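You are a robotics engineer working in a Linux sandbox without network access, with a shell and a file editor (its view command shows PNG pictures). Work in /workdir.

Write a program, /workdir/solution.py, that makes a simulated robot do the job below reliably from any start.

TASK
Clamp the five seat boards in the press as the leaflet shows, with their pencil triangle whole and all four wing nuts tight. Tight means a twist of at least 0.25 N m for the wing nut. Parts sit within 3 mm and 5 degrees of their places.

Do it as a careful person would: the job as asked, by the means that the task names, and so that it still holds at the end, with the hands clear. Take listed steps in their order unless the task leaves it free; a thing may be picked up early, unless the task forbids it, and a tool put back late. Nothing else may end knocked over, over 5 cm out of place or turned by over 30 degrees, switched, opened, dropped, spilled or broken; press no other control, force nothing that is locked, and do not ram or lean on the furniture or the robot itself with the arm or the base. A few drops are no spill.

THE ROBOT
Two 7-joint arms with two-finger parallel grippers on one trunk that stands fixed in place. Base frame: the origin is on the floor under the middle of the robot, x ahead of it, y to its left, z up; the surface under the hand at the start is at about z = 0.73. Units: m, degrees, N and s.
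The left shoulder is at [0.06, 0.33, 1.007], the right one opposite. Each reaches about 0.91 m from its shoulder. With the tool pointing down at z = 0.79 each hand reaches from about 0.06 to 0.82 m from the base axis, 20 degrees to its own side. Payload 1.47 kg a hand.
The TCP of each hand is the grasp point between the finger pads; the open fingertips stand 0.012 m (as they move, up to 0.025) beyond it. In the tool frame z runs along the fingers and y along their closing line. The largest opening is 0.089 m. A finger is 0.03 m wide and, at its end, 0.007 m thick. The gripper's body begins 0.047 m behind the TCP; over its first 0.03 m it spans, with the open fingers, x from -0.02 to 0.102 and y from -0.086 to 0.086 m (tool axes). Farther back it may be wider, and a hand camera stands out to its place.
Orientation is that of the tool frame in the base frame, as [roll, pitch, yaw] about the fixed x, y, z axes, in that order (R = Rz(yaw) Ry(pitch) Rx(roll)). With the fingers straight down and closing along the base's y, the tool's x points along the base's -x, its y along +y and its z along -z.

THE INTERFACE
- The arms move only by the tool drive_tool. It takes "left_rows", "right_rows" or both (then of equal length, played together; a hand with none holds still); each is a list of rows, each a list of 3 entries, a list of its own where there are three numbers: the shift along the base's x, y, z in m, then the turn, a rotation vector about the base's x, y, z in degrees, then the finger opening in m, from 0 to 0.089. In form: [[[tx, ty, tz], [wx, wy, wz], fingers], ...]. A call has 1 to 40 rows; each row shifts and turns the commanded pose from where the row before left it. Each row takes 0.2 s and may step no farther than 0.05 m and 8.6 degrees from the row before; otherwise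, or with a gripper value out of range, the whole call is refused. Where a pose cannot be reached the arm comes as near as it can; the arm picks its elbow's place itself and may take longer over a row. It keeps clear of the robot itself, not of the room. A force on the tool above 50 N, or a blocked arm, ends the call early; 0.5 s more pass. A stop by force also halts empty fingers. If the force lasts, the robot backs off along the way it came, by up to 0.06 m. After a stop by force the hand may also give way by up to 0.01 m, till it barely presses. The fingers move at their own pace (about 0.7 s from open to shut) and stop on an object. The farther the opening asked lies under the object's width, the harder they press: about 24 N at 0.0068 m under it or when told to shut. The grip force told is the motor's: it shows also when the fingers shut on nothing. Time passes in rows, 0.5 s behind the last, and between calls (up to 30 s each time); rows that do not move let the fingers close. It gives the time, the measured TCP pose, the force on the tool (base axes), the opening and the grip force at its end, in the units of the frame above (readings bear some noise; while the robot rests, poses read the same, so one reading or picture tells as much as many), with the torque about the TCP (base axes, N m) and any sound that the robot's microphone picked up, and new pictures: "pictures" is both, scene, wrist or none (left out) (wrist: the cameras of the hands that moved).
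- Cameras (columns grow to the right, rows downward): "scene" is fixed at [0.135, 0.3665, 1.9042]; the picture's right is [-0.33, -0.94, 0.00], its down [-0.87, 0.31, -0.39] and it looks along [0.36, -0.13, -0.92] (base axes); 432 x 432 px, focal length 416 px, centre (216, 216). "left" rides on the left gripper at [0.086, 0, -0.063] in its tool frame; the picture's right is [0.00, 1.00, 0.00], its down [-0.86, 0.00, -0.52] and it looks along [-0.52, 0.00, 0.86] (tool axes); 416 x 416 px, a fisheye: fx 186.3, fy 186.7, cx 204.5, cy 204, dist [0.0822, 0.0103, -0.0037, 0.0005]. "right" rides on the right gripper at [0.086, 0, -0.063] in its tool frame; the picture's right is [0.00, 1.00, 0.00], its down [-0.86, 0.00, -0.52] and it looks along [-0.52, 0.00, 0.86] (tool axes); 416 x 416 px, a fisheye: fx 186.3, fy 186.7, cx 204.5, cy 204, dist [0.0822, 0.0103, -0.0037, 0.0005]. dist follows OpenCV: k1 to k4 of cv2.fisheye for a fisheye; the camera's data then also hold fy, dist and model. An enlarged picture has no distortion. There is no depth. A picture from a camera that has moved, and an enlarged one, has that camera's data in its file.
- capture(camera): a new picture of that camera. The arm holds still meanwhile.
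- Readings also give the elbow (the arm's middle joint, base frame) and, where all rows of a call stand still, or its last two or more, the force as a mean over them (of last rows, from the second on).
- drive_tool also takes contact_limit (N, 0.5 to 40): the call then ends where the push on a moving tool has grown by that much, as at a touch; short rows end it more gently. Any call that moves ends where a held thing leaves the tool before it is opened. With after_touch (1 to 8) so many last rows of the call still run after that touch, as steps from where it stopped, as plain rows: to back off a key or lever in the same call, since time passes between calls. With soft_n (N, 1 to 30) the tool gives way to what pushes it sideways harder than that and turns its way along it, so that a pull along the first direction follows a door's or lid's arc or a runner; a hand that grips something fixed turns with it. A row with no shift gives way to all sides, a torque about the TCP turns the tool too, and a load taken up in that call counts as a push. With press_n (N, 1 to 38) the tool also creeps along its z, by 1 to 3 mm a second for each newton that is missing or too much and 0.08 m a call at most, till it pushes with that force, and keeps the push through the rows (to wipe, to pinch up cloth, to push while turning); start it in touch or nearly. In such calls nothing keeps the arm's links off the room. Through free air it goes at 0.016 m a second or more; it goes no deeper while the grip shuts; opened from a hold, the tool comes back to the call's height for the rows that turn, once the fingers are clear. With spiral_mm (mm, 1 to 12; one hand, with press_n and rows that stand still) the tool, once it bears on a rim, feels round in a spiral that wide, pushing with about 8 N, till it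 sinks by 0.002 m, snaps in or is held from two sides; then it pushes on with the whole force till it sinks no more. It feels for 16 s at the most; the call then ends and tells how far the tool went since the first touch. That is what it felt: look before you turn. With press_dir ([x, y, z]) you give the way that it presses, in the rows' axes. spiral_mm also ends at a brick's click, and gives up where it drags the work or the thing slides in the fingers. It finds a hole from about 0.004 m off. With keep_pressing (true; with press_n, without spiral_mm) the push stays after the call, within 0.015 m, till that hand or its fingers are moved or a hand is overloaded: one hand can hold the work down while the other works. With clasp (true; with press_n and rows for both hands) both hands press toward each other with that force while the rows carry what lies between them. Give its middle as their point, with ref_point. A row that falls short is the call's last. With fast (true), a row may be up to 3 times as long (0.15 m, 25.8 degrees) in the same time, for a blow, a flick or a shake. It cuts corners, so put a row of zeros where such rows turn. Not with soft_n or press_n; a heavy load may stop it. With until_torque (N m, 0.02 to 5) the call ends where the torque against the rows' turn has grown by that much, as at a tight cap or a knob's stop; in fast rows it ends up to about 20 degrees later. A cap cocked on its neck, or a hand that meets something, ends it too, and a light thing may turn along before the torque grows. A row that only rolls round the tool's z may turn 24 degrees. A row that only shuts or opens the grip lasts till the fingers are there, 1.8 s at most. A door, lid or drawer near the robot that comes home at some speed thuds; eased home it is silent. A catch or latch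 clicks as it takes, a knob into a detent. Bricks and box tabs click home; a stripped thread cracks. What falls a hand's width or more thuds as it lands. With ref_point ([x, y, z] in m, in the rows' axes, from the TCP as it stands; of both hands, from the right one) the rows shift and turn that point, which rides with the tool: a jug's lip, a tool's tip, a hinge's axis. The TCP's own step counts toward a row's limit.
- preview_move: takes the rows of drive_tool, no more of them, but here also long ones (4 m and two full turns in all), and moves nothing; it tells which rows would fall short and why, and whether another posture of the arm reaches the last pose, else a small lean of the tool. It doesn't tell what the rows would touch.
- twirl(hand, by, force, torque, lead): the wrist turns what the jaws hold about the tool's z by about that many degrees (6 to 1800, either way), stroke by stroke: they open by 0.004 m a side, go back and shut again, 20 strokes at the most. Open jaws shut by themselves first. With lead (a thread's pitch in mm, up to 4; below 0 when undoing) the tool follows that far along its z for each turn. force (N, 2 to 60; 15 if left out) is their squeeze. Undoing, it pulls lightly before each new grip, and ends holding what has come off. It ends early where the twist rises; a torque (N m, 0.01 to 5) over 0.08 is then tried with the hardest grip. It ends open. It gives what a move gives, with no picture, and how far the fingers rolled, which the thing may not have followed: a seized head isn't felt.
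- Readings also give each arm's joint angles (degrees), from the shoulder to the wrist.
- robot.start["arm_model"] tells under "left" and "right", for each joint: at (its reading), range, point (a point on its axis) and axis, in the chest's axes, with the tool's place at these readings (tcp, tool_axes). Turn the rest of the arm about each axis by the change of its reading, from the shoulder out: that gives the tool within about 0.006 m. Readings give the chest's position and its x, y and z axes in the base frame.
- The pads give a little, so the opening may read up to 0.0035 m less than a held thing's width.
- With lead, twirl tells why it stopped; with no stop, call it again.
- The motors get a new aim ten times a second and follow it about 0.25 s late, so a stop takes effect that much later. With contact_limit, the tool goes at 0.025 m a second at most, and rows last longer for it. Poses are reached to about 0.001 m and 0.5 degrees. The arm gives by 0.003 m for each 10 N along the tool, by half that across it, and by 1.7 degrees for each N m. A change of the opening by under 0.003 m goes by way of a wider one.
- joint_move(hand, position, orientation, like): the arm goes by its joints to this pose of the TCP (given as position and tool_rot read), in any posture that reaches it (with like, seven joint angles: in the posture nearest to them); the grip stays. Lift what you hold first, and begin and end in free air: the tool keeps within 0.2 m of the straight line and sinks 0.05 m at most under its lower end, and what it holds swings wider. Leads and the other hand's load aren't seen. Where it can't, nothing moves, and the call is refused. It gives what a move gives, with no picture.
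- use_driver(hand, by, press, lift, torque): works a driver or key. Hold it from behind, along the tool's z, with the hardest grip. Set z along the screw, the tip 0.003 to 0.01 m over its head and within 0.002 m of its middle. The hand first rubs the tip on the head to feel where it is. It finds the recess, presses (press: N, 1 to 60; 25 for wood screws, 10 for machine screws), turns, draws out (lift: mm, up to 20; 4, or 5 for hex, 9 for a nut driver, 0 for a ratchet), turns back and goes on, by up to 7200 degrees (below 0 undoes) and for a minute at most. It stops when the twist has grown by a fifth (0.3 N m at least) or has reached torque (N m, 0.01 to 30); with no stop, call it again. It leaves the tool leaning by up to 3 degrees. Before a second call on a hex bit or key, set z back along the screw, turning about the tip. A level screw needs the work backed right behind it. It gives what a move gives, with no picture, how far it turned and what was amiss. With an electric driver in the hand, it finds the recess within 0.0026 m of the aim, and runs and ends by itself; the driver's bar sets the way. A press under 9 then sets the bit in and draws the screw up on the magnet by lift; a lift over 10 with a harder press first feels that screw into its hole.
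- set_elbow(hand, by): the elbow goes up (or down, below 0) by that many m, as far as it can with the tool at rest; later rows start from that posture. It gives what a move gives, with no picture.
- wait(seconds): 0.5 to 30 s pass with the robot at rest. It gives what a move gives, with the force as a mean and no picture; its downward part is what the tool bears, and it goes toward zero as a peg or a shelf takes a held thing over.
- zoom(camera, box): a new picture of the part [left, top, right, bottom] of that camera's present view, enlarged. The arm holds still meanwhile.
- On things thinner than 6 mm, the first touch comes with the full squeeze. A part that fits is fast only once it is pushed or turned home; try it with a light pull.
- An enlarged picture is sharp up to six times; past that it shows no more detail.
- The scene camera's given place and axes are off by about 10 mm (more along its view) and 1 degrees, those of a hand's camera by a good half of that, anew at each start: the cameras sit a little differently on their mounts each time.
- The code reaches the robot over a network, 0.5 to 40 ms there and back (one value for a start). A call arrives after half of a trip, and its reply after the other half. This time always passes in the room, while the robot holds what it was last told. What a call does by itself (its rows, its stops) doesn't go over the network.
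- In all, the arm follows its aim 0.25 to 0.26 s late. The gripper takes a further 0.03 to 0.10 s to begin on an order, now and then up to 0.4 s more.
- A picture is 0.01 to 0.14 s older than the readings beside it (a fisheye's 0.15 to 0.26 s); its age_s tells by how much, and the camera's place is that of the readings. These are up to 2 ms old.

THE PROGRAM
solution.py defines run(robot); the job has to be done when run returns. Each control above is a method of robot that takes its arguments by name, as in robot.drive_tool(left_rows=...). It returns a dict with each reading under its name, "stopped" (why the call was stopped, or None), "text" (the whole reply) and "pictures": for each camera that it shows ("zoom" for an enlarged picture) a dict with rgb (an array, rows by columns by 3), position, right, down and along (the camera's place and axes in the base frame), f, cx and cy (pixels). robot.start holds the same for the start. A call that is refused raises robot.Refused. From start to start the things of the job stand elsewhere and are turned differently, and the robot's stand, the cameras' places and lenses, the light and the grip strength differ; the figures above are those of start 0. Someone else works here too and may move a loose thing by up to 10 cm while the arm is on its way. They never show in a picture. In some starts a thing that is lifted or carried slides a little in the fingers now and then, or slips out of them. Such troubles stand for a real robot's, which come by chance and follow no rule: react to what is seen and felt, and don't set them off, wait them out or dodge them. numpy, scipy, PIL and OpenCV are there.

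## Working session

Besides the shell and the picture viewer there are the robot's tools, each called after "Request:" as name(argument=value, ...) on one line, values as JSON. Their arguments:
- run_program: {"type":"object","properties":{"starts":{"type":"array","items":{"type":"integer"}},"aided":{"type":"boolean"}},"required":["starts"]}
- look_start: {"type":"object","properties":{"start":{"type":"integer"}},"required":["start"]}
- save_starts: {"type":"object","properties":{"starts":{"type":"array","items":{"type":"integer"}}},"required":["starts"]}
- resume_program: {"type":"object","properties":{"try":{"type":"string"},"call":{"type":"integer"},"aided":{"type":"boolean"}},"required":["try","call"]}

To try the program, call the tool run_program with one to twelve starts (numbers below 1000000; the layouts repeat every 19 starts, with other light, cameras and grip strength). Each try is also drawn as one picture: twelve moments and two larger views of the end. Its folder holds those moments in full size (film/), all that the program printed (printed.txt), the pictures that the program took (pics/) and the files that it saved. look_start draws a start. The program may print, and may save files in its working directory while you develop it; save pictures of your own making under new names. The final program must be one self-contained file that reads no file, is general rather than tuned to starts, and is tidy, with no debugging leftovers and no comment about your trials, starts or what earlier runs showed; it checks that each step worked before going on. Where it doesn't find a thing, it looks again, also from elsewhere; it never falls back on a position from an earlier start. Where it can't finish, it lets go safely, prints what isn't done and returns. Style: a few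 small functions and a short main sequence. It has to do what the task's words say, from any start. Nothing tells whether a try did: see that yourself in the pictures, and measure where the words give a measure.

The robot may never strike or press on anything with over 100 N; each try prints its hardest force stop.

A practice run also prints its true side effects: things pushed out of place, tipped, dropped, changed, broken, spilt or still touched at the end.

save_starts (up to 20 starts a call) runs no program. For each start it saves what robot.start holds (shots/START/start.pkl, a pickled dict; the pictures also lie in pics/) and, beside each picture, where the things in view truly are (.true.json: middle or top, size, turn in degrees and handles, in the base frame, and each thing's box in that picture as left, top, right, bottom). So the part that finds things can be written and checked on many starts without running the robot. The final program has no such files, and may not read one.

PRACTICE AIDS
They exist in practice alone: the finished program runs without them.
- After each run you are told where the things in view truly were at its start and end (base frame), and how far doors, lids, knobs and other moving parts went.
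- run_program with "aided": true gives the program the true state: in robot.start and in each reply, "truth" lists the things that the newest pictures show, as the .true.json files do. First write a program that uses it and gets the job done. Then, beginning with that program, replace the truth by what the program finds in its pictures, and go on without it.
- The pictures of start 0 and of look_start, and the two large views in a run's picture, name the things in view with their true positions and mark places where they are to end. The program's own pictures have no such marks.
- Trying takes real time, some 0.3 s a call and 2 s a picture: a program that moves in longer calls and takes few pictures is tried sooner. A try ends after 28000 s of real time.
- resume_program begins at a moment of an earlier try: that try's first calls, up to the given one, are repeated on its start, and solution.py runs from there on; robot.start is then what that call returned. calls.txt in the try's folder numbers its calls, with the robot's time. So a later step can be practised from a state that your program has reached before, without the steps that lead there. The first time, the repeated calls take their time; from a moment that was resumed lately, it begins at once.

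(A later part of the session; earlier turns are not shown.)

```bash
cd /workdir; cat src/a_base.py src/b_shapes.py
```

```text
"""Clamp five seat boards in the press: boards, wedge, bars, washers, wing nuts.

Units are metres, degrees and newtons, in the robot's base frame. A part's frame has its
origin in the middle of its foot, x along its length and z up.
"""
import collections
import functools
import itertools

import cv2
import numpy as np
from scipy.ndimage import gaussian_filter, gaussian_filter1d, grey_erosion, maximum_filter, maximum_filter1d
from scipy.optimize import least_squares
from scipy.spatial import ConvexHull
from scipy.spatial.transform import Rotation

TABLE = 0.73
X, Y, Z = np.eye(3)

# The press, in its own frame: x away from the robot, y to the left, z up from the table.
PLATE = (0.246, 0.350)
TRAY = (0.222, 0.250)
FLOOR, RIM, RIM_WIDTH, STUD_TOP = 0.022, 0.034, 0.012, 0.0855
STUDS = [(x, y) for x in (0.075, -0.075) for y in (0.152, -0.152)]
PITCH, NUT_SEAT, TIGHT = 0.00125, 0.0758, 0.42

# The arm and the hand.
ARM_FOLDED, ARM_SPAN, WRIST_BACK, WRIST_ASIDE = 0.245, 0.642, 0.247, 0.076
WIDE_OPEN, CLEAR_OF_WINGS = 0.089, 0.058
CAMERA = np.array([0.086, 0, -0.063])


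class Trouble(Exception):
    """A step went wrong in a way that a fresh look and another try may mend."""


# ---------------------------------------------------------------- geometry

def turn(axis, degrees=1.0):
    return Rotation.from_rotvec(np.multiply(axis, degrees), degrees=True).as_matrix()


def turn_between(start, end):
    return Rotation.from_matrix(end @ start.T).as_rotvec(degrees=True)


def wrap(degrees, period=360):
    return (degrees + period / 2) % period - period / 2


def bearing(vector):
    return np.degrees(np.arctan2(vector[..., 1], vector[..., 0]))


def unit(vector):
    return vector / (np.linalg.norm(vector, axis=-1, keepdims=True) + 1e-12)


class Pose:
    """A rigid frame. `a @ b` chains two frames; `a(points)` maps points out of a frame."""

    def __init__(self, p=(0, 0, 0), R=np.eye(3)):
        self.p, self.R = np.array(p, float), R

    def __matmul__(self, other):
        return Pose(self(other.p), self.R @ other.R)

    def __call__(self, points):
        return np.asarray(points) @ self.R.T + self.p

    def inverse(self):
        return Pose(-self.p @ self.R, self.R.T)

    def shifted(self, by):
        return Pose(self.p + by, self.R)

    def turned(self, R, about):
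        return Pose(about + R @ (self.p - about), R @ self.R)

    def is_near(self, other, distance, degrees):
        return (np.linalg.norm(self.p - other.p) < distance
                and np.linalg.norm(turn_between(self.R, other.R)) < degrees)

    @property
    def yaw(self):
        return bearing(self.R[:, 0])


def flat(x, y, z=TABLE, yaw=0.0):
    return Pose((x, y, z), turn(Z, yaw))


def tool_axes(heading, lean=(0, 0, 0)):
    """Fingers down with the camera towards `heading`, then leant by a level rotation vector."""
    return turn(lean) @ turn(Z, heading) @ turn(X, 180)


def heading_and_lean(R):
    axis = np.cross(-Z, R[:, 2])
    lean = unit(axis) * np.degrees(np.arctan2(np.linalg.norm(axis), -R[2, 2]))
    return bearing(turn(-lean) @ R[:, 0]), lean


class Box:
    def __init__(self, pose, low, high):
        low, high = np.minimum(low, high), np.maximum(low, high)
        self.pose, self.half = Pose(pose((low + high) / 2), pose.R), (high - low) / 2

    def corners(self):
        return self.pose(np.array(list(itertools.product((-1, 1), repeat=3))) * self.half)

    def crossing(self, start, step, margin):
        """At which multiples of their steps lines enter the box and leave it."""
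        half, start, step = self.half + margin, (start - self.pose.p) @ self.pose.R, step @ self.pose.R + 1e-12
        a, b = (-half - start) / step, (half - start) / step
        return np.minimum(a, b).max(-1), np.maximum(a, b).min(-1)

    def hides(self, eye, points, margin):
        enters, leaves = self.crossing(eye, points - eye, margin)
        return np.maximum(enters, 0) < np.minimum(leaves, 1)

    def top(self, points, margin):
        """The height of the box over or under each point; 0 where there is none."""
        enters, leaves = self.crossing(points * (1, 1, 0), Z, margin)
        return np.where(enters < leaves, leaves - margin, 0)


def gaps(these, those):
    """For each of `those` boxes, its least distance from `these` along a separating axis."""
    (p, a, g), (q, b, h) = [[np.array(column) for column in
                             zip(*[(box.pose.p, box.pose.R.T, box.half) for box in boxes])]
                            for boxes in (these, those)]
    a, b = np.broadcast_arrays(a[:, None], b[None])
    crossed = np.cross(a[:, :, :, None], b[:, :, None]).reshape(*a.shape[:2], 9, 3)
    axes = np.concatenate([a, b, unit(crossed + 1e-7)], 2).swapaxes(2, 3)
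    apart = np.abs((q - p[:, None])[:, :, None] @ axes)
    apart -= g[:, None, None] @ np.abs(a @ axes) + h[None, :, None] @ np.abs(b @ axes)
    return apart.max((2, 3)).min(0)


def fingertip(opening):
    """How far the fingertips stand beyond the TCP."""
    return np.interp(opening, (0, 0.02, 0.035, 0.05, 0.07, 0.089),
                     (0.0243, 0.0248, 0.0242, 0.0225, 0.0183, 0.012))


def hand_boxes(pose, opening):
    """Finger pads, finger backs and knuckles, then the body, the camera and the wrist."""
    tip, gap = fingertip(opening), opening / 2
    finger = [((-0.016, gap, tip - 0.04), (0.016, gap + 0.007, tip)),
              ((-0.013, gap, tip - 0.055), (0.013, gap + 0.015, tip - 0.010)),
              ((-0.009, gap, -0.09), (0.009, 0.058 + 0.65 * gap, tip - 0.055))]
    sides = [np.multiply(box, (1, side, 1)) for box in finger for side in (1, -1)]
    rest = [((-0.027, -0.053, -0.09), (0.027, 0.053, -0.046)),
            ((-0.058, -0.053, -0.20), (0.04, 0.053, -0.083)),
            ((0.075, -0.014, -0.10), (0.112, 0.014, -0.058)),
            ((-0.07, -0.07, -0.33), (0.07, 0.07, -0.19))]
    return [Box(pose, *box) for box in sides + rest]


@functools.cache
def hand_corners(opening):
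    return np.array([box.corners() for box in hand_boxes(Pose(), opening)])


def lowest_point(pose, opening):
    """How low the hand comes; its body counts as lower than it is, since it must never touch."""
    heights = pose(hand_corners(opening))[..., 2].min(1)
    return min(heights.min(), heights[6:].min() - 0.006)


# ---------------------------------------------------------------- pictures

class View:
    """A hand camera's picture. `mount` holds the camera's lever from the TCP and its twist."""

    def __init__(self, picture, hand):
        self.rgb = picture["rgb"]
        self.focal = np.array([picture["f"], picture.get("fy", picture["f"])])
        self.centre = np.array([picture["cx"], picture["cy"]]) - 0.5
        self.lens = picture["dist"] if picture.get("model") == "fisheye" else None
        self.given = camera_axes(picture)
        self.tool, self.opening = hand.pose, hand.width
        self.green = np.clip(greenest(self.rgb), hand.green - 0.05, hand.green + 0.05)
        self.mount(hand.mount)

    def mount(self, mount):
        self.eye = self.tool.p + self.given @ mount[:3]
        self.axes = self.given @ Rotation.from_rotvec(mount[3:]).as_matrix()

    def project(self, points):
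        q = (points - self.eye) @ self.axes
        if self.lens is None:
            return q[..., :2] / np.maximum(q[..., 2:], 1e-4) * self.focal + self.centre
        angle = np.arctan2(np.linalg.norm(q[..., :2], axis=-1), q[..., 2])
        radius = angle * np.polyval([*self.lens[::-1], 1], angle ** 2)
        return unit(q[..., :2]) * radius[..., None] * self.focal + self.centre

    def sees(self, points, boxes=()):
        """Which points lie in the picture, hidden neither by the hand nor by `boxes`."""
        pixels = self.project(points)
        seen = ((pixels > 2) & (pixels < len(self.rgb) - 3)).all(-1)
        seen &= unit(points - self.eye) @ self.axes[:, 2] > 0.48
        for box in hand_boxes(self.tool, self.opening)[:7] + list(boxes):
            seen &= ~box.hides(self.eye, points, 0.0015)
        return seen

    def colours(self, pixels):
        pixels = pixels.astype(np.float32)
        return cv2.remap(self.rgb.astype(np.float32), pixels[..., 0], pixels[..., 1],
                         cv2.INTER_LINEAR)

    def tint(self, colours):
        """Redness and blueness beyond those of the table."""
        return against_green(colours) - self.green


def against_green(colours):
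    logs = np.log(colours + 3.0)
    return logs[..., ::2] - logs[..., 1:2]


def greenest(rgb):
    """The redness and blueness of a picture's greenest parts, which are those of the table."""
    pixels = cv2.resize(rgb, (52, 52), interpolation=cv2.INTER_AREA).reshape(-1, 3)
    lit = against_green(pixels[pixels[:, 1] >= min(30, np.median(pixels[:, 1]))])
    return np.median(lit[np.argsort(lit.max(1))[:len(lit) // 6]], 0)


def camera_axes(picture):
    axes = np.array([picture["right"], picture["down"], picture["along"]]).T
    return Rotation.from_matrix(axes).as_matrix()


# ---------------------------------------------------------------- one arm

class Hand:
    def __init__(self, robot, name):
        self.robot, self.name = robot, name
        self.side = 1 if name == "left" else -1
        start = robot.start
        self.shoulder = np.add(start["arm_model"][name]["point"][0], start["chest position"])
        self.read(start)
        self.opening = WIDE_OPEN
        picture = start["pictures"][name]
        self.mount = np.r_[(picture["position"] - self.pose.p) @ camera_axes(picture), 0, 0, 0]
        self.green = greenest(picture["rgb"])
        self.lens, self.press = View(picture, self), None

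    def read(self, reply):
        angles = reply[self.name + "_tool_rot"]
        self.pose = Pose(reply[self.name + "_position"],
                         Rotation.from_euler("xyz", angles, degrees=True).as_matrix())
        self.joints = np.array(reply[self.name + "_joint angles"])
        wrist = self.arm_bearing(self.pose.p) + self.side * self.joints[6]
        self.heading = wrist + wrap(heading_and_lean(self.pose.R)[0] - wrist)
        self.width = reply[self.name + "_width"]
        self.force = np.array(reply[self.name + "_ft_force"])
        self.torque = np.array(reply[self.name + "_wrist_torque"])
        self.stopped = reply["stopped"]

    def arm_bearing(self, point):
        return bearing(point - self.shoulder)

    def wrist(self, pose):
        """The way from the shoulder to the wrist for this pose of the tool: across it and along it."""
        arm = pose.p - self.shoulder
        return np.linalg.norm(arm @ pose.R[:, :2], axis=-1) - WRIST_ASIDE, arm @ pose.R[:, 2] - WRIST_BACK

    def stretch(self, pose):
        return np.hypot(*self.wrist(pose))

    def twist(self, pose):
        """How far the arm's last joint is from its middle at this pose of the tool."""
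        return np.abs(bearing((pose.p - self.shoulder) @ pose.R))

    def overbend(self, pose):
        """By how many degrees the wrist would be too near to straight, where the arm may flip."""
        bend = np.arctan2(*self.wrist(pose)) - np.arccos(np.minimum(self.stretch(pose) / ARM_SPAN, 1))
        return np.maximum(15 - np.degrees(bend), 0)

    def strain(self, pose):
        """A cost for how awkward a pose is for the arm."""
        return self.twist(pose) / 200 + 3 * max(self.stretch(pose) - 0.6, 0) + self.overbend(pose) / 12

    def reaches(self, pose):
        return self.twist(pose) < 150 and ARM_FOLDED < self.stretch(pose) < ARM_SPAN

    def spin(self, heading, goal):
        """The turn from a heading to the goal's, the way round that the wrist's joint allows."""
        arm, end = self.arm_bearing(goal.p), heading_and_lean(goal.R)[0]
        return wrap(end - heading) if abs(wrap(end - heading)) < 15 else arm + wrap(end - arm) - heading

    def path(self, start, heading, goal, step):
        """Poses a row apart from start to goal."""
        lean, end_lean = heading_and_lean(start.R)[1], heading_and_lean(goal.R)[1]
        spin = self.spin(heading, goal)
        swing = np.hypot(spin, np.linalg.norm(end_lean - lean))
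        rows = int(max(np.linalg.norm(goal.p - start.p) / step, swing / min(2 + 300 * step, 7.5))) + 1
        return [Pose(start.p + (goal.p - start.p) * s,
                     tool_axes(heading + spin * s, lean + (end_lean - lean) * s))
                for s in np.arange(1, rows + 1) / rows]

    def route(self, *goals, step=0.045):
        poses, heading = [self.pose], self.heading
        for goal in goals:
            for pose in self.path(poses[-1], heading, goal, step):
                heading += wrap(heading_and_lean(pose.R)[0] - heading)
                poses.append(pose)
        return poses[1:]

    def drive(self, poses, openings=None, **options):
        """Play the poses as rows. Returns whether all of them ran."""
        rows = [[(b.p - a.p).round(6).tolist(), turn_between(a.R, b.R).round(4).tolist(), float(opening)]
                for a, b, opening in zip([self.pose] + poses, poses, openings or itertools.repeat(self.opening))]
        for first in range(0, len(rows), 40):
            reply = self.robot.drive_tool(**{self.name + "_rows": rows[first:first + 40]}, **options)
            self.read(reply)
            if self.stopped:
                return False
        return True

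    def move(self, *goals, step=0.045):
        poses = self.route(*goals, step=step)
        if not self.drive(poses + poses[-1:]):
            raise Trouble(f"the {self.name} hand was stopped: {self.stopped}")

    def shift(self, by):
        self.move(self.pose.shifted(by), step=0.02)

    def settle(self, goal, within=0.002):
        """Move to the goal, and again if the arm misses it."""
        for _ in range(3):
            self.move(goal, step=0.02)
            miss = np.linalg.norm(goal.p - self.pose.p)
            if miss < within:
                break
        if miss > 0.004:
            raise Trouble(f"the {self.name} hand falls short of its goal")

    def feel(self, *goals, limit, step=0.004):
        """Go slowly. Returns whether the hand got there untouched."""
        poses = self.route(*goals, step=step)
        return self.drive(poses + poses[-1:], contact_limit=limit)

    def fingers(self, opening):
        self.opening = opening
        self.drive([self.pose] * 2)

    def capture(self):
        return View(self.robot.capture(camera=self.name)["pictures"][self.name], self)

    def as_at_start(self, points):
        """Where points would lie if they had stayed with the hand since its first picture."""
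        self.lens.mount(self.mount)
        return self.lens.tool(self.pose.inverse()(points))

    def pixels(self, points):
        return self.lens.project(self.as_at_start(points))

    def sees(self, points):
        self.lens.opening = self.width
        return self.lens.sees(self.as_at_start(points))

    def zoom(self, points, margin=6):
        """An enlarged picture round the given points."""
        pixels, size = self.pixels(np.atleast_2d(points)), len(self.lens.rgb)
        low, high = np.clip([pixels.min(0), pixels.max(0)], 25, size - 25)
        half = np.clip((high - low).max() / 2 + margin, 32, 135)
        middle = np.clip((low + high) / 2, half, size - half)
        box = np.r_[middle - half, middle + half].round(1).tolist()
        return View(self.robot.zoom(camera=self.name, box=box)["pictures"]["zoom"], self)
# ---------------------------------------------------------------- shapes

class Solid:
    """A convex solid. An edge is a row of two ends and the normals of the faces that meet."""

    def __init__(self, corners, piece=0.012):
        hull = ConvexHull(corners)
        self.planes, edges = hull.equations, []
        for face, k in np.ndindex(hull.neighbors.shape):
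            other = hull.neighbors[face, k]
            normals = self.planes[[face, other], :3]
            if other > face and normals[0] @ normals[1] < 0.9999:
                a, b = hull.points[np.delete(hull.simplices[face], k)]
                cuts = np.linspace(a, b, int(np.linalg.norm(b - a) / piece) + 2)
                edges += [(p, q, *normals) for p, q in zip(cuts, cuts[1:])]
        self.edges = np.array(edges)

    def hides(self, eye, points):
        height = points @ self.planes[:, :3].T + self.planes[:, 3] - 0.0002
        rate = (eye - points) @ self.planes[:, :3].T + 1e-12
        cross = -height / rate
        return np.where(rate < 0, cross, 0).max(1).clip(0) < np.where(rate > 0, cross, 1).min(1)


def block(length, width, bottom, top, x=0.0, y=0.0):
    corners = itertools.product((x - length / 2, x + length / 2),
                                (y - width / 2, y + width / 2), (bottom, top))
    return Solid(np.array(list(corners)))


def circle(radius, centre, count):
    angles = np.linspace(0, 2 * np.pi, count + 1)
    radius *= 2 / (1 + np.cos(np.pi / count))
    return centre + radius * np.stack([np.cos(angles), np.sin(angles), 0 * angles], 1)


def cone(foot, top, height):
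    return Solid(np.vstack([circle(foot, 0 * Z, 20)[1:], circle(top, height * Z, 20)[1:]]))


def prism(profile, thickness, axes=(0, 1, 2)):
    corners = [(x, y, z) for x, z in profile for y in (-thickness / 2, thickness / 2)]
    return Solid(np.array(corners)[:, axes], 0.006)


def ring(radius, centre, count=10):
    """The edges of a circle on a part's top, or at height 0 on its underside."""
    points, normal = circle(radius, np.array(centre), count), Z if centre[2] else -Z
    return np.array([(p, q, normal, normal) for p, q in zip(points, points[1:])])


class Shape:
    """Solids and circles. A shape with a tint is an outline: it shows by its colour alone."""

    def __init__(self, solids, rings=(), tint=None):
        self.solids, self.rings, self.tint = solids, list(rings), tint

    def edges(self, eye):
        """The ends of the edges that show from `eye`, running clockwise round each solid."""
        shown = [edges[:, :2] for edges in self.rings if (eye - edges[0, 0]) @ edges[0, 2] > 0]
        shown.append(np.zeros((0, 2, 3)))
        for solid in self.solids:
            ends, normals = solid.edges[:, :2], solid.edges[:, 2:]
            middle = ends.mean(1)
            facing = (normals * (eye - middle)[:, None]).sum(2) > 0
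            keep = facing[:, 0] != facing[:, 1]
            if self.tint is None:
                keep |= facing[:, 0] & ((normals[:, 0] * normals[:, 1]).sum(1) < 0.6)
            for other in self.solids:
                if other is not solid:
                    keep &= ~other.hides(eye, middle)
            outward = np.cross(ends[:, 1] - ends[:, 0], middle - eye)
            clockwise = (outward * normals.sum(1)).sum(1) > 0
            shown.append(np.where(clockwise[:, None, None], ends, ends[:, ::-1])[keep])
        return np.concatenate(shown)


def press_shape():
    walls = [block(RIM_WIDTH, TRAY[1] + 2 * RIM_WIDTH, FLOOR, RIM, x=s * (TRAY[0] + RIM_WIDTH) / 2)
             for s in (1, -1)]
    walls += [block(TRAY[0], RIM_WIDTH, FLOOR, RIM, y=s * (TRAY[1] + RIM_WIDTH) / 2)
              for s in (1, -1)]
    return Shape([block(*PLATE, 0, FLOOR)] + walls,
                 [ring(0.003, (x, y, STUD_TOP), 12) for x, y in STUDS])


PRESS = press_shape()
PRESS_OUTLINE = Shape([Solid(np.vstack([solid.edges[:, 0] for solid in PRESS.solids]))], tint=(1, 0))
LEAFLET = Shape([prism([(0, 0), (0.002, 0), (0.07, 0.11), (0.068, 0.11)], 0.425)], tint=(0.7, 0.7))


class Kind:
    """A kind of part. `suits` tells from redness and blueness how well a colour suits it.
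    `ups` are the directions in it that may be up when it is set down; the earlier, the better."""

    def __init__(self, name, size, tint, suits, ups, solids=None, rings=(), pencil=None):
        self.name, self.size, self.suits = name, np.array(size), suits
        solids = [block(size[0], size[1], 0, size[2])] if solids is None else solids
        self.shape, self.pencil = Shape(solids, rings), pencil
        self.outline = Shape(solids, tint=unit(np.array(tint))) if solids else self.shape
        middles = [solid.edges[:, :2].mean(1) for solid in solids] or [rings[0][:, 0]]
        self.skin = np.vstack([0.7 * points + 0.3 * points.mean(0) for points in middles])
        self.edges = np.vstack([solid.edges for solid in solids] + list(rings))
        self.middle = self.size * Z / 2
        self.rests = [self.resting(up) for up in ups]

    def resting(self, up):
        """The part's pose on a floor at height 0, with this direction up and its middle over the origin."""
        R = turn(X, 180) if up[2] < -0.99 else Rotation.align_vectors(Z, up)[0].as_matrix()
        return Pose(np.r_[-R[:2] @ self.middle, -(self.edges[:, :2] @ R[2]).min()], R)

    def twins(self):
        """The turns that leave the part looking the same, its pencil lines apart."""
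        flips = (0,) if self in (WEDGE, NUT) else (0, 180)
        return [Pose().turned(turn(Z, spin) @ turn(X, flip), self.middle)
                for flip in flips for spin in range(0, 360, 5 if self is WASHER else 180)]

    def paint(self, view, colours):
        """How well each colour suits this kind. Wood may be bleached by glare."""
        red, green = colours[..., 0], colours[..., 1]
        glare = ramp(red, 225, 245) * (ramp(red - green, 35, 60) if self in BOARDS else self is BAR)
        return np.maximum(self.suits(*np.moveaxis(view.tint(colours), -1, 0)), glare)

    def box(self, pose):
        return Box(pose, self.size * (-0.5, -0.5, 0), self.size * (0.5, 0.5, 1))


def ramp(value, none, full):
    return np.clip((value - none) / (full - none), 0, 1)


def board_kind(index):
    """A seat board, with points on its share of the pencil triangle, whose tip lies to +y."""
    width, edge = BOARD_WIDTHS[index], sum(BOARD_WIDTHS[:index])
    depths = np.linspace(max(edge + 0.005, 0.012), min(edge + width - 0.005, 0.198), 12)
    pencil = [(side * 0.245 * (depth - 0.0067), edge + width / 2 - depth, 0.02)
              for depth in depths for side in (1, -1)]
    return Kind(f"board {index + 1}", (0.22, width, 0.02), (0.62, -0.37),
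                lambda red, blue: ramp(red, 0.25, 0.45) * ramp(blue, -0.05, -0.2),
                (Z, X, -X, Y, -Y, -Z), pencil=np.array(pencil))


BOARD_WIDTHS = (0.048, 0.036, 0.052, 0.040, 0.044)
BOARDS = [board_kind(index) for index in range(5)]
WEDGE_END = [(s * y, z) for y, z in ((0.01, 0), (0.015, 0.01), (0.015, 0.046)) for s in (1, -1)]
WEDGE = Kind("wedge", (0.08, 0.03, 0.046), (0.8, -0.05),
             lambda red, blue: ramp(red + blue, 0.35, 0.55) * ramp(red, 0.4, 0.6), (Z, X, -X, Y, -Z),
             [prism(WEDGE_END, 0.08, (1, 0, 2))])
BAR = Kind("bar", (0.338, 0.03, 0.026), (0.33, -0.08),
           lambda red, blue: ramp(red - blue, 0.1, 0.25) * ramp(red, 0.65, 0.45), (Z, X, -X, Y),
           rings=[ring(0.0055, (x, 0, z)) for z in (0.026, 0) for x in (0.152, -0.152)])
WASHER = Kind("washer", (0.026, 0.026, 0.008), (0.24, 0.22),
              lambda red, blue: ramp(blue, -0.05, 0.08) * ramp(abs(red - blue), 0.25, 0.12), (Z, Y), [],
              [ring(r, (0, 0, z), count) for z in (0.008, 0) for r, count in ((0.0128, 24), (0.0046, 10))])
WING = np.array([(6, 2), (14, 3), (21.5, 11.5), (21, 19), (18, 21.2), (12.7, 21.2), (6, 9)]) / 1000
WING_TIP = np.array([0, 0, 0.0135])
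NUT = Kind("wing nut", (0.044, 0.017, 0.022), (0.33, -0.8),
           lambda red, blue: ramp(-blue - 0.75 * red, 0.03, 0.25) * ramp(red, 0, 0.1),
           [turn(X, tilt) @ Z for tilt in (0, 32, 122, 180)],
           [cone(0.0085, 0.008, 0.0106)] + [prism(WING * (s, 1), 0.0036) for s in (1, -1)],
           [ring(0.0043, (0, 0, z)) for z in (0.0106, 0)])


# ---------------------------------------------------------------- fitting shapes to pictures

class Edges:
    """How strong the picture's edges are across those of a posed shape, within `reach`."""

    def __init__(self, view, shape, pose, reach, boxes=()):
        ends = shape.edges(pose.inverse()(view.eye))
        pixels = view.project(pose(ends))
        keep = view.sees(pose(ends), boxes).all(1)
        keep &= np.linalg.norm(pixels[:, 1] - pixels[:, 0], axis=1) > 2
        self.view, self.points, pixels = view, ends[keep].mean(1), pixels[keep]
        self.lengthwise = np.abs(unit(ends[keep, 1] - ends[keep, 0])[:, 0]) > 0.6
        middle, ends = pose(self.points), pose(ends[keep])
        self.pixels = view.project(middle)
        self.normals = unit(pixels[:, 1] - pixels[:, 0]) @ [[0, -1], [1, 0]]
        aside = middle + 0.001 * unit(np.cross(ends[:, 1] - ends[:, 0], middle - view.eye))
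        self.scale = 1000 * np.abs(((view.project(aside) - self.pixels) * self.normals).sum(1))
        self.faint = 0.05 if shape.tint is None else 0.15
        self.offsets, self.strength = np.linspace(-reach, reach, 3), np.zeros((0, 3))
        if not keep.any():
            return
        step = 0.6 / np.median(self.scale)
        self.offsets = step * np.arange(-int(reach / step) - 3, int(reach / step) + 4)
        along = np.linspace(pixels[:, 0], pixels[:, 1], 12)[1:-1, :, None]
        across = (self.normals * self.scale[:, None])[:, None] * self.offsets[:, None]
        colours = np.mean([view.colours(start + across) for start in along], 0)
        if shape.tint is None:
            slope = gaussian_filter1d(np.sqrt(colours), 1.8, 1, 1, mode="nearest")
            self.strength = np.linalg.norm(slope, axis=2)
        else:
            slope = gaussian_filter1d(view.tint(colours) @ shape.tint, 2.2, 1, 1, mode="nearest")
            self.strength = np.maximum(-10 * slope, 0)

    def shift(self, pose):
        """How far each edge moves across itself, in metres, when the shape has this pose."""
        return ((self.view.project(pose(self.points)) - self.pixels) * self.normals).sum(1) / self.scale

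    def on_edges(self):
        """Which of the shape's edges lie on the strongest edge of their profile, or nearly so."""
        leeway = max(1.01 * (self.offsets[1] - self.offsets[0]), 0.0003) + 0.005 * np.abs(self.points[:, :1])
        here = (self.strength * (np.abs(self.offsets) < leeway)).max(1)
        far_end = ~self.lengthwise & (np.abs(self.points[:, 0]) > 0.1)
        least = np.maximum(self.faint, 0.15 * far_end * np.percentile(np.r_[here, 0], 75))
        return (here > least) & (here > 0.6 * self.strength.max(1))

    def peaks(self):
        """The offset of the likeliest edge in each profile, and whether there is one."""
        left, middle, right = self.strength[:, :-2], self.strength[:, 1:-1], self.strength[:, 2:]
        nearness = np.exp(-1.2 * (self.offsets[1:-1] / self.offsets[-1]) ** 2)
        score = middle * nearness * (middle >= np.maximum(left, right))
        best = np.arange(len(score)), score.argmax(1)
        bend = np.minimum(left[best] - 2 * middle[best] + right[best], -1e-9)
        between = np.clip(0.5 * (left[best] - right[best]) / bend, -0.5, 0.5)
        step = self.offsets[1] - self.offsets[0]
        return self.offsets[best[1] + 1] + between * step, score[best] > self.faint


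def search(view, shape, model, spans, boxes=()):
    """The three numbers, each within its span, for which model(numbers) lies best on edges."""
    probe = Edges(view, shape, model(np.zeros(3)), 0.001, boxes)
    if len(probe.points) < 4:
        return np.zeros(3)
    slopes = np.array([probe.shift(model(row / 10)) * 10 for row in np.diag(spans)])
    reaches = np.abs(slopes).max(1)
    edges = Edges(view, shape, model(np.zeros(3)), min(reaches.sum(), 1.6 * reaches.max()), boxes)
    step = edges.offsets[1] - edges.offsets[0]
    counts = np.clip(reaches / (1.5 * step), 1, 13).astype(int)
    blur = max(1, 0.4 * (reaches / counts).max() / step)
    merit = gaussian_filter1d(edges.strength / (edges.strength + 0.25), blur, 1)
    grid = np.array(list(itertools.product(*[np.linspace(-1, 1, 2 * n + 1) for n in counts])))
    index = np.clip((grid @ slopes - edges.offsets[0]) / step + 0.5, 0, len(edges.offsets) - 1)
    return grid[merit[np.arange(len(merit)), index.astype(int)].sum(1).argmax()] * spans


def refine(views, shape, model, guess, spans, reaches=(0.002, 0.001), boxes=()):
    """The model's numbers by least squares on the nearest edges, within ever smaller reaches."""
    for reach in reaches:
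        edges = [Edges(view, shape, model(guess), reach, boxes) for view in views]
        peaks, found = map(np.concatenate, zip(*[e.peaks() for e in edges]))
        slack = np.concatenate([reach / 7 + 0.4 / e.scale for e in edges])

        def misses(numbers):
            pose = model(numbers)
            return (np.concatenate([e.shift(pose) for e in edges]) - peaks) / slack

        guess = least_squares(lambda x: np.r_[misses(x)[found], 0.5 * x / spans], guess,
                              x_scale=spans, loss="cauchy", max_nfev=25).x
    return guess


def agreement(views, shape, pose, boxes=(), trust=0):
    """The share of a shape's visible edges that the pictures bear out, lengthwise and across.
    With trust, it is not held against the shape that its ends are hidden."""
    edges = [Edges(view, shape, pose, 0.003, boxes) for view in views]
    borne = np.concatenate([e.on_edges() for e in edges])
    lengthwise = np.concatenate([e.lengthwise for e in edges])
    sides, ends = borne[lengthwise], np.r_[borne[~lengthwise], [1] * trust]
    return np.sqrt(sides.sum() / max(len(sides), 3) * ends.sum() / max(len(ends), 3))


def sliding(pose):
    """The model of a thing that may shift and turn on its support."""
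    return lambda n: Pose(pose.p + (n[0], n[1], 0), turn(Z, n[2]) @ pose.R)
```

```bash
cd /workdir; cat src/c_map.py src/d_bench.py
```

```text
def locate(views, kind, model, spans, boxes=(), trust=0):
    """The pose within the spans at which a part fits the pictures best, and how well.
    Trust is for a part that is expected there: a washer may then mirror any colour."""
    spans, view, fits = np.array(spans), views[0], []
    guesses = [np.zeros(3)] if trust else []
    for shape in dict.fromkeys([kind.outline, kind.shape]):
        numbers = search(view, shape, model, spans, boxes)
        guesses.append(refine(views, shape, model, numbers, spans, (0.003,), boxes))
    for numbers in guesses:
        pose = model(refine(views, kind.shape, model, numbers, spans, boxes=boxes))
        skin = pose(kind.skin)
        colours = view.colours(view.project(skin)[None])[0, view.sees(skin, boxes)]
        painted = kind.paint(view, colours).sum() / max(len(colours), 1)
        painted = 1 if trust and kind is WASHER else painted * (2 if kind.size[0] < 0.05 else 1.25)
        fits.append((pose, agreement(views, kind.shape, pose, boxes, trust) * min(1, painted)))
    return max(fits, key=lambda fit: fit[1])


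def pencil_shade(view, kind, pose, boxes=()):
    """How much darker than the wood beside them this board's pencil lines show."""
    lines = pose(kind.pencil[:, None] + np.outer((0, -0.005, 0.005), X))
    red = view.colours(view.project(lines))[view.sees(lines, boxes).all(1), :, 0] + 1
    return np.mean(1 - red[:, 0] / red[:, 1:].min(1)) if len(red) > 5 else 0


# ---------------------------------------------------------------- finding things

class Map:
    """A picture laid out on a level plane."""
    STEP = 0.002

    def __init__(self, view, centre, half, height, boxes=()):
        steps = np.arange(-int(half / self.STEP), int(half / self.STEP) + 1) * self.STEP
        grid = np.meshgrid(centre[0] + steps, centre[1] + steps, TABLE + height)
        self.points = np.stack(grid, -1)[:, :, 0]
        self.view, self.seen = view, view.sees(self.points, boxes)
        self.colours = view.colours(view.project(self.points))
        self.tint = view.tint(self.colours)

    def on_table(self, pose):
        """Whether the work table's green shows near this place."""
        near = self.seen & (np.linalg.norm(self.points - pose.p, axis=-1) < 0.07)
        return (np.abs(self.tint[near]).max(-1) < 0.25).sum() > 0.15 * near.sum()

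    def rectangles(self, paint, length, width, yaws):
        """How well a lone rectangle of this paint fits at each point, and at which yaw."""
        reach = int(np.hypot(length, width) / 2 / self.STEP) + 6
        offsets = np.stack(np.meshgrid(*[np.arange(-reach, reach + 1) * self.STEP] * 2), -1)
        paint, scores = (paint * self.seen).astype(np.float32), []
        for yaw in yaws:
            outside = np.abs(offsets @ turn(Z, yaw)[:2, :2]) - (length / 2, width / 2)
            inside = outside.max(-1) < 0
            ends, sides = [(outside[..., k] > 0.003) & (outside[..., k] < 0.011)
                           & (outside[..., 1 - k] < 0) for k in (0, 1)]
            kernel = inside / inside.sum() - 0.3 * ends / ends.sum() - 0.5 * sides / sides.sum()
            scores.append(cv2.filter2D(paint, -1, kernel.astype(np.float32)))
        return np.max(scores, 0), yaws[np.argmax(scores, 0)]

    def discs(self, radius):
        """How well a disc that is greyer than its surroundings fits at each point."""
        layers = np.dstack([np.sqrt(self.colours) / 8, 2 * self.tint]).astype(np.float32)
        layers, contrasts = cv2.GaussianBlur(layers, (0, 0), 0.8), []
        for spoke in circle(1 / self.STEP, 0, 12)[1:, :2]:
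            inner, outer = [np.roll(layers, np.round(-spoke[::-1] * r).astype(int), (0, 1))
                            for r in (radius - 0.004, radius + 0.005)]
            step = inner - outer
            contrasts.append(np.abs(step[..., :3].mean(-1)) + step[..., 3:].min(-1))
        return 2 * np.sort(contrasts, 0)[1:6].mean(0) * self.seen, np.zeros(self.seen.shape)

    def candidates(self, kind, count):
        """The likeliest places of a part of this kind, best first."""
        length, width = kind.size[:2]
        if kind is WASHER:
            scores, yaws = self.discs(length / 2)
        else:
            scores, yaws = self.rectangles(kind.paint(self.view, self.colours), length, width,
                                           np.arange(0, 180, max(3, 0.6 / length)))
        for _ in range(count):
            best = np.unravel_index(scores.argmax(), scores.shape)
            pose = flat(*self.points[best][:2], yaw=yaws[best])
            yield pose, scores[best]
            near = np.abs(pose.inverse()(self.points)[..., :2]) < (0.8 * length, max(width, 0.03))
            scores[near.all(-1)] = 0
class Part:
    """A part as it is known. `certain` tells that it has just been looked at from three sides."""

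    def __init__(self, kind, pose, certain=False):
        self.kind, self.pose, self.certain = kind, pose, certain
        self.placed, self.hand = False, None

    @property
    def box(self):
        return self.kind.box(self.pose)

    @property
    def middle(self):
        return self.pose(self.kind.middle)

    @property
    def rest(self):
        """The number of its kind's rest that the part is nearest to."""
        return int(np.argmax([rest.R[2] @ self.pose.R[2] for rest in self.kind.rests]))

    def lies_at(self, poses, within=0.0027):
        corners = self.box.corners()
        return any(np.linalg.norm(pose(self.kind.middle) - self.middle) < within
                   and np.linalg.norm(self.kind.box(pose).corners() - corners, axis=1).max() < 2 * within
                   for pose in poses)

    def place(self, height):
        """Note that the part lies level in the press, at this height."""
        self.pose, self.placed = flat(*self.pose.p[:2], height, self.pose.yaw), True

    def lies_on_table(self):
        return self.lies_at([flat(*self.pose.p[:2], TABLE, self.pose.yaw)], 0.0022)


class Bench:
    """The two hands and what is known of the things before them. `handled` is the part whose
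    place is in doubt if something goes wrong, and `goals` are the poses meant for it."""

    def __init__(self, robot):
        self.hands = [Hand(robot, "left"), Hand(robot, "right")]
        self.press, self.fixtures, self.parts, self.gone = None, [], [], []
        self.hold, self.handled, self.goals, self.failed_grips = None, None, [], []

    def set_up(self, press, leaflet):
        self.press = press
        half, inner = np.array(PLATE) / 2, np.array(TRAY) / 2
        self.fixtures = [Box(press, (*-half, 0), (*half, FLOOR))]
        for s in (1, -1):
            outer = inner + RIM_WIDTH
            self.fixtures += [Box(press, (s * inner[0], -outer[1], 0), (s * outer[0], outer[1], RIM)),
                              Box(press, (-outer[0], s * inner[1], 0), (outer[0], s * outer[1], RIM))]
        self.fixtures += [Box(press @ Pose((x, y, 0)), (-0.004, -0.004, 0), (0.004, 0.004, STUD_TOP))
                          for x, y in STUDS]
        self.fixtures += [Box(leaflet @ Pose(R=turn(Y, 32)), (-0.003, -0.217, 0), (0.01, 0.217, 0.31)),
                          Box(leaflet, (0, -0.217, 0), (0.2, 0.217, 0.004))]

    def boxes(self, *but):
        return self.fixtures + [part.box for part in self.parts if part not in but]

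    def has_room(self, points):
        """Which points lie well within the edges of the table."""
        local = self.press.inverse()(points)
        return (local[..., 0] > -0.39) & (np.abs(local[..., 1]) < 0.57)

    def loose(self, kind=None):
        return [part for part in self.parts if not part.placed and kind in (None, part.kind)]

    def forget(self, part):
        self.parts.remove(part)
        self.gone.append(part)

    def missing(self, kind):
        return STOCK.count(kind) - sum(part.kind is kind for part in self.parts)

    def use(self, hand):
        """Get a hand ready: park the other one, and this one too if its arm has twisted."""
        for other in self.hands:
            if other is not hand or hand.joints[5] < 0 or abs(hand.joints[2]) > 70:
                park(self, other)


SEEN = 0.65
STOCK = BOARDS + [WEDGE] + 2 * [BAR] + 4 * [WASHER] + 4 * [NUT]


# ---------------------------------------------------------------- going about

def within_reach(hand, pose):
    """The pose, drawn towards the shoulder as far as the arm needs."""
    inward = unit((hand.shoulder - pose.p) * (1, 1, 0))
    while hand.stretch(pose) > ARM_SPAN:
        pose = pose.shifted(0.002 * inward)
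    return pose


def cheapest_cells(costs, start, end):
    """The chain of neighbouring grid cells that leads from start to end at the least cost."""
    steps = np.array(list(itertools.product((-1, 0, 1), repeat=3)))
    lengths = np.linalg.norm(steps, axis=1)
    total = np.full(costs.shape, np.inf)
    total[end] = 0
    for _ in range(120):
        onward = grey_erosion(total, structure=-lengths.reshape(3, 3, 3), mode="nearest")
        total = np.minimum(total, onward + costs)
    cells = [np.array(start)]
    while total[tuple(cells[-1])] > 0:
        near = np.clip(cells[-1] + steps[lengths > 0], 0, np.array(costs.shape) - 1)
        cells.append(near[(total[tuple(near.T)] + 0.5 * lengths[lengths > 0]).argmin()])
    return np.array(cells, float)


def bare_way(bench, hand, goal, load, held):
    """A way that keeps a load over bare table within reach as far as can be, in case it slips."""
    cell, spin = np.array([0.02, 0.02, 12]), hand.spin(hand.heading, goal)
    low = np.array([0.16, -0.66, min(-spin, 0) - 48])
    grid = np.stack(np.meshgrid(np.arange(44), np.arange(76), [0], indexing="ij"), -1)[:, :, 0] * cell
    points = grid + (*low[:2], TABLE + 0.07)
    far = np.min([np.linalg.norm((points - arm.shoulder)[..., :2], axis=-1) for arm in bench.hands], 0)
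    heights = np.where(bench.has_room(points), 0.1 * ramp(far, 0.71, 0.79), 0.3)
    for box in bench.boxes(load):
        heights = np.maximum(heights, box.top(points, 0.012) - TABLE)
    costs = []
    for angle in np.arange(low[2], max(-spin, 0) + 49, cell[2]):
        R = turn(Z, angle) @ goal.R
        under = load.kind.box(Pose(grid[15, 15] + Z, R) @ held).top(grid[:31, :31], 0.014) > 0
        twist = hand.heading + spin + angle - hand.arm_bearing(points)
        stretch = hand.stretch(Pose(points, R))
        awkward = (stretch > ARM_SPAN) | (stretch < ARM_FOLDED + 0.02) | (np.abs(twist) > 165)
        costs.append(0.5 + (cv2.dilate(heights, under.astype(np.uint8)) / 0.011) ** 2
                     + 40 * awkward + hand.overbend(Pose(points, R)))
    ends = [tuple(np.round((np.r_[pose.p[:2], angle] - low) / cell).astype(int))
            for pose, angle in ((hand.pose, -spin), (goal, 0))]
    way = low + cell * gaussian_filter1d(cheapest_cells(np.dstack(costs), *ends), 1, 0, mode="nearest")
    return [Pose((x, y, goal.p[2]), turn(Z, angle) @ goal.R) for x, y, angle in way[1:-1]]


def travel(bench, hand, goal, opening=None, load=None, held=None):
    """Go up, across and down to the goal. A load is carried slowly and as low as is safe."""
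    def boxes(pose):
        return hand_boxes(pose, max(hand.width, opening or 0)) + ([load.kind.box(pose @ held)] if load else [])

    def clear_height(pose):
        spare = min(box.corners()[:, 2].min() for box in boxes(pose)) - TABLE
        for lift in np.arange(0, 0.2, 0.01) + (0.028 - spare if load else max(0.055 - spare, 0)):
            lifted = within_reach(hand, pose.shifted(lift * Z))
            if not obstacles or gaps(boxes(lifted), obstacles).min() > 0.01:
                return lifted.p[2]
        return np.inf

    obstacles, step = bench.boxes(load), 0.015 if load else 0.04
    detours = [[end.shifted(-back * X) for end in (hand.pose, goal) if back] for back in (0, 0.1, 0.2)]
    for corners in ([bare_way(bench, hand, goal, load, held)] if load else []) + detours:
        way = [hand.pose] + hand.route(*corners, goal, step=step)
        heights = maximum_filter1d([clear_height(pose) for pose in way], 5 if load else 3, mode="nearest")
        if np.isfinite(heights).all():
            break
    else:
        raise Trouble("no clear way")
    way = [within_reach(hand, Pose((*pose.p[:2], z), pose.R)) for pose, z in zip(way, heights)]
    if opening is not None and abs(opening - hand.opening) > 0.001:
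        if way[0].p[2] > hand.pose.p[2] + 0.002:
            hand.move(way[0])
        hand.opening = opening
    hand.move(*way, goal, step=1.2 * step)


def park(bench, hand):
    """Bring the hand to rest beside the table's middle, with the arm in its usual posture."""
    rest = Pose((0.36, 0.48 * hand.side, 1.02), tool_axes(0))
    usual = np.array([-27, -28, 0, 134, 0, 73, -27])
    if np.linalg.norm(hand.pose.p - rest.p) > 0.02:
        travel(bench, hand, rest, WIDE_OPEN)
    if np.abs(hand.joints - usual).max() > 20:
        log('UNWIND', hand.name, hand.joints, mm(hand.pose.p))
        hand.read(hand.robot.joint_move(hand=hand.name, position=rest.p.tolist(), orientation=[180, 0, 0],
                                        like=usual.tolist()))
        log('   ->', hand.joints, mm(hand.pose.p))


def aim_at(bench, hand, spot, heading, distance, slant=12):
    """Point the camera at a spot from above, leaning the hand where the arm is too short."""
    arm = hand.arm_bearing(spot)
    for lean in range(0, 60, 5):
        R = tool_axes(arm + heading, turn(Z, arm) @ (0, -lean, 0))
        pose = Pose(spot - distance * R @ turn(Y, -slant) @ Z - R @ CAMERA, R)
        if hand.stretch(pose) < ARM_SPAN - 0.01 and not blocked(pose, [WIDE_OPEN], bench.boxes(), 0.012):
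            break
    bench.use(hand)
    travel(bench, hand, within_reach(hand, pose), WIDE_OPEN)


def look_at(bench, hand, spot, heading, distance=0.38):
    aim_at(bench, hand, spot, heading, distance)
    return hand.capture()


# ---------------------------------------------------------------- the press and the cameras

def find_press(bench):
    """A rough pose of the press."""
    for side, y, heading in ((0, 0.1, 15), (1, -0.1, -15), (0, 0.3, -30)):
        spot = np.array([0.64, y, TABLE])
        view = look_at(bench, bench.hands[side], spot, heading, 0.4)
        layout = Map(view, spot, 0.4, FLOOR)
        paint = ramp(layout.tint[..., 0], 0.15, 0.35) * (layout.tint[..., 1] > -0.2)
        scores, yaws = layout.rectangles(paint, *PLATE, np.arange(-30, 31, 3))
        best = np.unravel_index(scores.argmax(), scores.shape)
        if scores[best] > 0.6:
            return flat(*layout.points[best][:2], yaw=yaws[best])
    raise Trouble("the press is not to be seen")


def calibrate(bench, hand, press):
    """Find how the hand's camera sits on its mount, and the press's exact pose, from its edges."""
    mount, views = hand.mount, []
    spans = np.array([0.006, 0.006, 0.01, 0.012, 0.012, 0.012, 0.03, 0.03, 3])

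    def model(numbers):
        hand.mount = mount + numbers[:6]
        for view in views:
            view.mount(hand.mount)
        return sliding(press)(numbers[6:])

    for heading, x, y in ((-100, 0, 0.03), (0, -0.06, -0.09), (100, -0.03, 0.1)):
        views.append(look_at(bench, hand, press((x, y * hand.side, RIM)), -heading * hand.side, 0.32))
    numbers = refine(views, PRESS_OUTLINE, model, np.zeros(9), spans, (0.03, 0.02, 0.012, 0.008))
    numbers = refine(views, PRESS, model, numbers, spans, (0.004, 0.003, 0.002))
    for heading, y in ((-120, 0.152), (-30, 0.06), (60, 0.152), (130, 0.0)):
        rough = model(numbers)
        spot = rough((-0.075, y * hand.side, STUD_TOP + 0.04))
        pose = Pose(spot, tool_axes(hand.arm_bearing(spot) + heading * hand.side))
        hand.move(within_reach(hand, pose))
        views.append(hand.capture())
        for x, y in STUDS:
            marks = rough([(x, y, STUD_TOP), (1.5 * x, 0.85 * y, RIM)])
            if hand.sees(marks[0]):
                views.append(hand.zoom(marks))
    hand.press = model(refine(views, PRESS, model, numbers, spans, (0.002, 0.0015, 0.001)))
    return agreement(views, PRESS, hand.press)


def get_bearings(bench):
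    press = find_press(bench)
    for hand in bench.hands:
        if not any(calibrate(bench, hand, press) > 0.6 for _ in range(2)):
            raise Trouble(f"the {hand.name} camera does not make out the press")
        press = hand.press
        if not bench.fixtures:
            bench.set_up(press, find_leaflet(bench, hand))


def find_leaflet(bench, hand):
    """The pose of the leaflet's foot, which stands behind the press."""
    model, spans = sliding(hand.press @ Pose((0.17, 0, 0))), np.array([0.04, 0.08, 7])
    view = look_at(bench, hand, hand.press((0.03, 0, 0)), 15, 0.42)
    return model(refine([view], LEAFLET, model, search(view, LEAFLET, model, spans), spans,
                        (0.012, 0.006)))


# ---------------------------------------------------------------- the parts

def close_ups(hand, kind, pose, margin=0.012):
    """Pictures of a part: one enlarged picture, or a plain one and its ends enlarged."""
    corners = Box(pose, kind.size * (-0.5, -0.5, 0) - margin, kind.size * (0.5, 0.5, 1) + margin).corners()
    if kind.size[0] < 0.1 or np.ptp(hand.pixels(corners), axis=0).max() < 190:
        return [hand.zoom(corners)]
    return [hand.capture()] + [hand.zoom(end, 20) for end in (corners[:4], corners[4:])
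                               if hand.sees(end.mean(0))]


def examine(bench, hand, kind, pose):
    """Take a closer look at a likely part, and note it if it is one. More is asked of it at the
    table's edge, and where a part has been looked for in vain."""
    views, boxes = close_ups(hand, kind, pose), bench.boxes()
    spans = (0.012, 0.012, min(15, 0.8 / kind.size[0]))
    starts = [flat(x, 0, 0, spin) for spin in range(0, 180 if kind is NUT else 1, 30)
              for x in ((0, 0.015, -0.015, 0.03, -0.03) if kind is BAR else (0,))]
    pose, score = max((locate(views, kind, sliding(pose @ start), spans, boxes) for start in starts),
                      key=lambda fit: fit[1])
    if kind in BOARDS:
        ways = [(board, flat(*pose.p, pose.yaw + spin)) for board in BOARDS for spin in (0, 180)]
        kind, pose = max(ways, key=lambda way: pencil_shade(views[0], *way, boxes))
        pose, score = locate(views, kind, sliding(pose), (0.004, 0.006, 1.5), boxes)
        score *= pencil_shade(views[0], kind, pose, boxes) > 0.18
    misled = any(gone.kind is kind and gaps([kind.box(pose)], [gone.box])[0] < 0 for gone in bench.gone)
    least = 0.8 if misled or not bench.has_room(pose.p) else SEEN
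    if score > least and bench.missing(kind) > 0 and gaps([kind.box(pose)], boxes).min() > -0.005:
        bench.parts.append(Part(kind, pose))


def sighted(bench, hand, part, shift=0.006, least=0.57):
    """Whether a part lies about where it is thought to; if so, its pose is brought up to date."""
    round_ = part.kind is WASHER and not part.rest
    spans = (shift, shift, 0.01 if round_ else min(12, 60 * shift / part.kind.size[0]))
    pose, score = locate(close_ups(hand, part.kind, part.pose), part.kind, sliding(part.pose), spans,
                         bench.boxes(part), trust=3)
    if score > least:
        part.pose = pose
    return score > least


def survey(bench, hand, spot, heading=0):
    """Look over the table round a spot: forget the parts that have gone, note the missing ones."""
    spot = np.array([spot[0], spot[1], TABLE])
    view = look_at(bench, hand, spot, heading)
    for part in bench.loose():
        if np.linalg.norm(part.pose.p - spot) < 0.2 and view.sees(part.box.corners()).all():
            if part.lies_on_table() and not sighted(bench, hand, part):
                bench.forget(part)
    for kinds, least in ((BOARDS, 0.5), ([BAR], 0.42), ([WEDGE], 0.55), ([NUT], 0.15), ([WASHER], 0.4)):
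        if any(bench.missing(kind) for kind in kinds):
            layout = Map(view, spot, 0.32, 0.8 * kinds[-1].size[2], bench.boxes())
            for pose, score in layout.candidates(kinds[-1], 8):
                if score > least and any(bench.missing(kind) for kind in kinds) and layout.on_table(pose):
                    examine(bench, hand, kinds[-1], pose)


def surveys():
    """Hand, spot and heading of the looks that cover the table, from ever new sides."""
    spots = [(0, 0.76, 0.52), (0, 0.45, 0.42), (1, 0.45, -0.28), (1, 0.78, -0.28), (1, 0.4, 0.03)]
    return [(side, (x + shift, y - shift), heading)
            for heading, shift in ((0, 0), (80, 0.04), (-80, -0.04)) for side, x, y in spots]


def find_parts(bench, kinds, looks):
    for side, spot, heading in looks:
        if not any(bench.missing(kind) for kind in kinds):
            return
        survey(bench, bench.hands[side], spot, heading)
```

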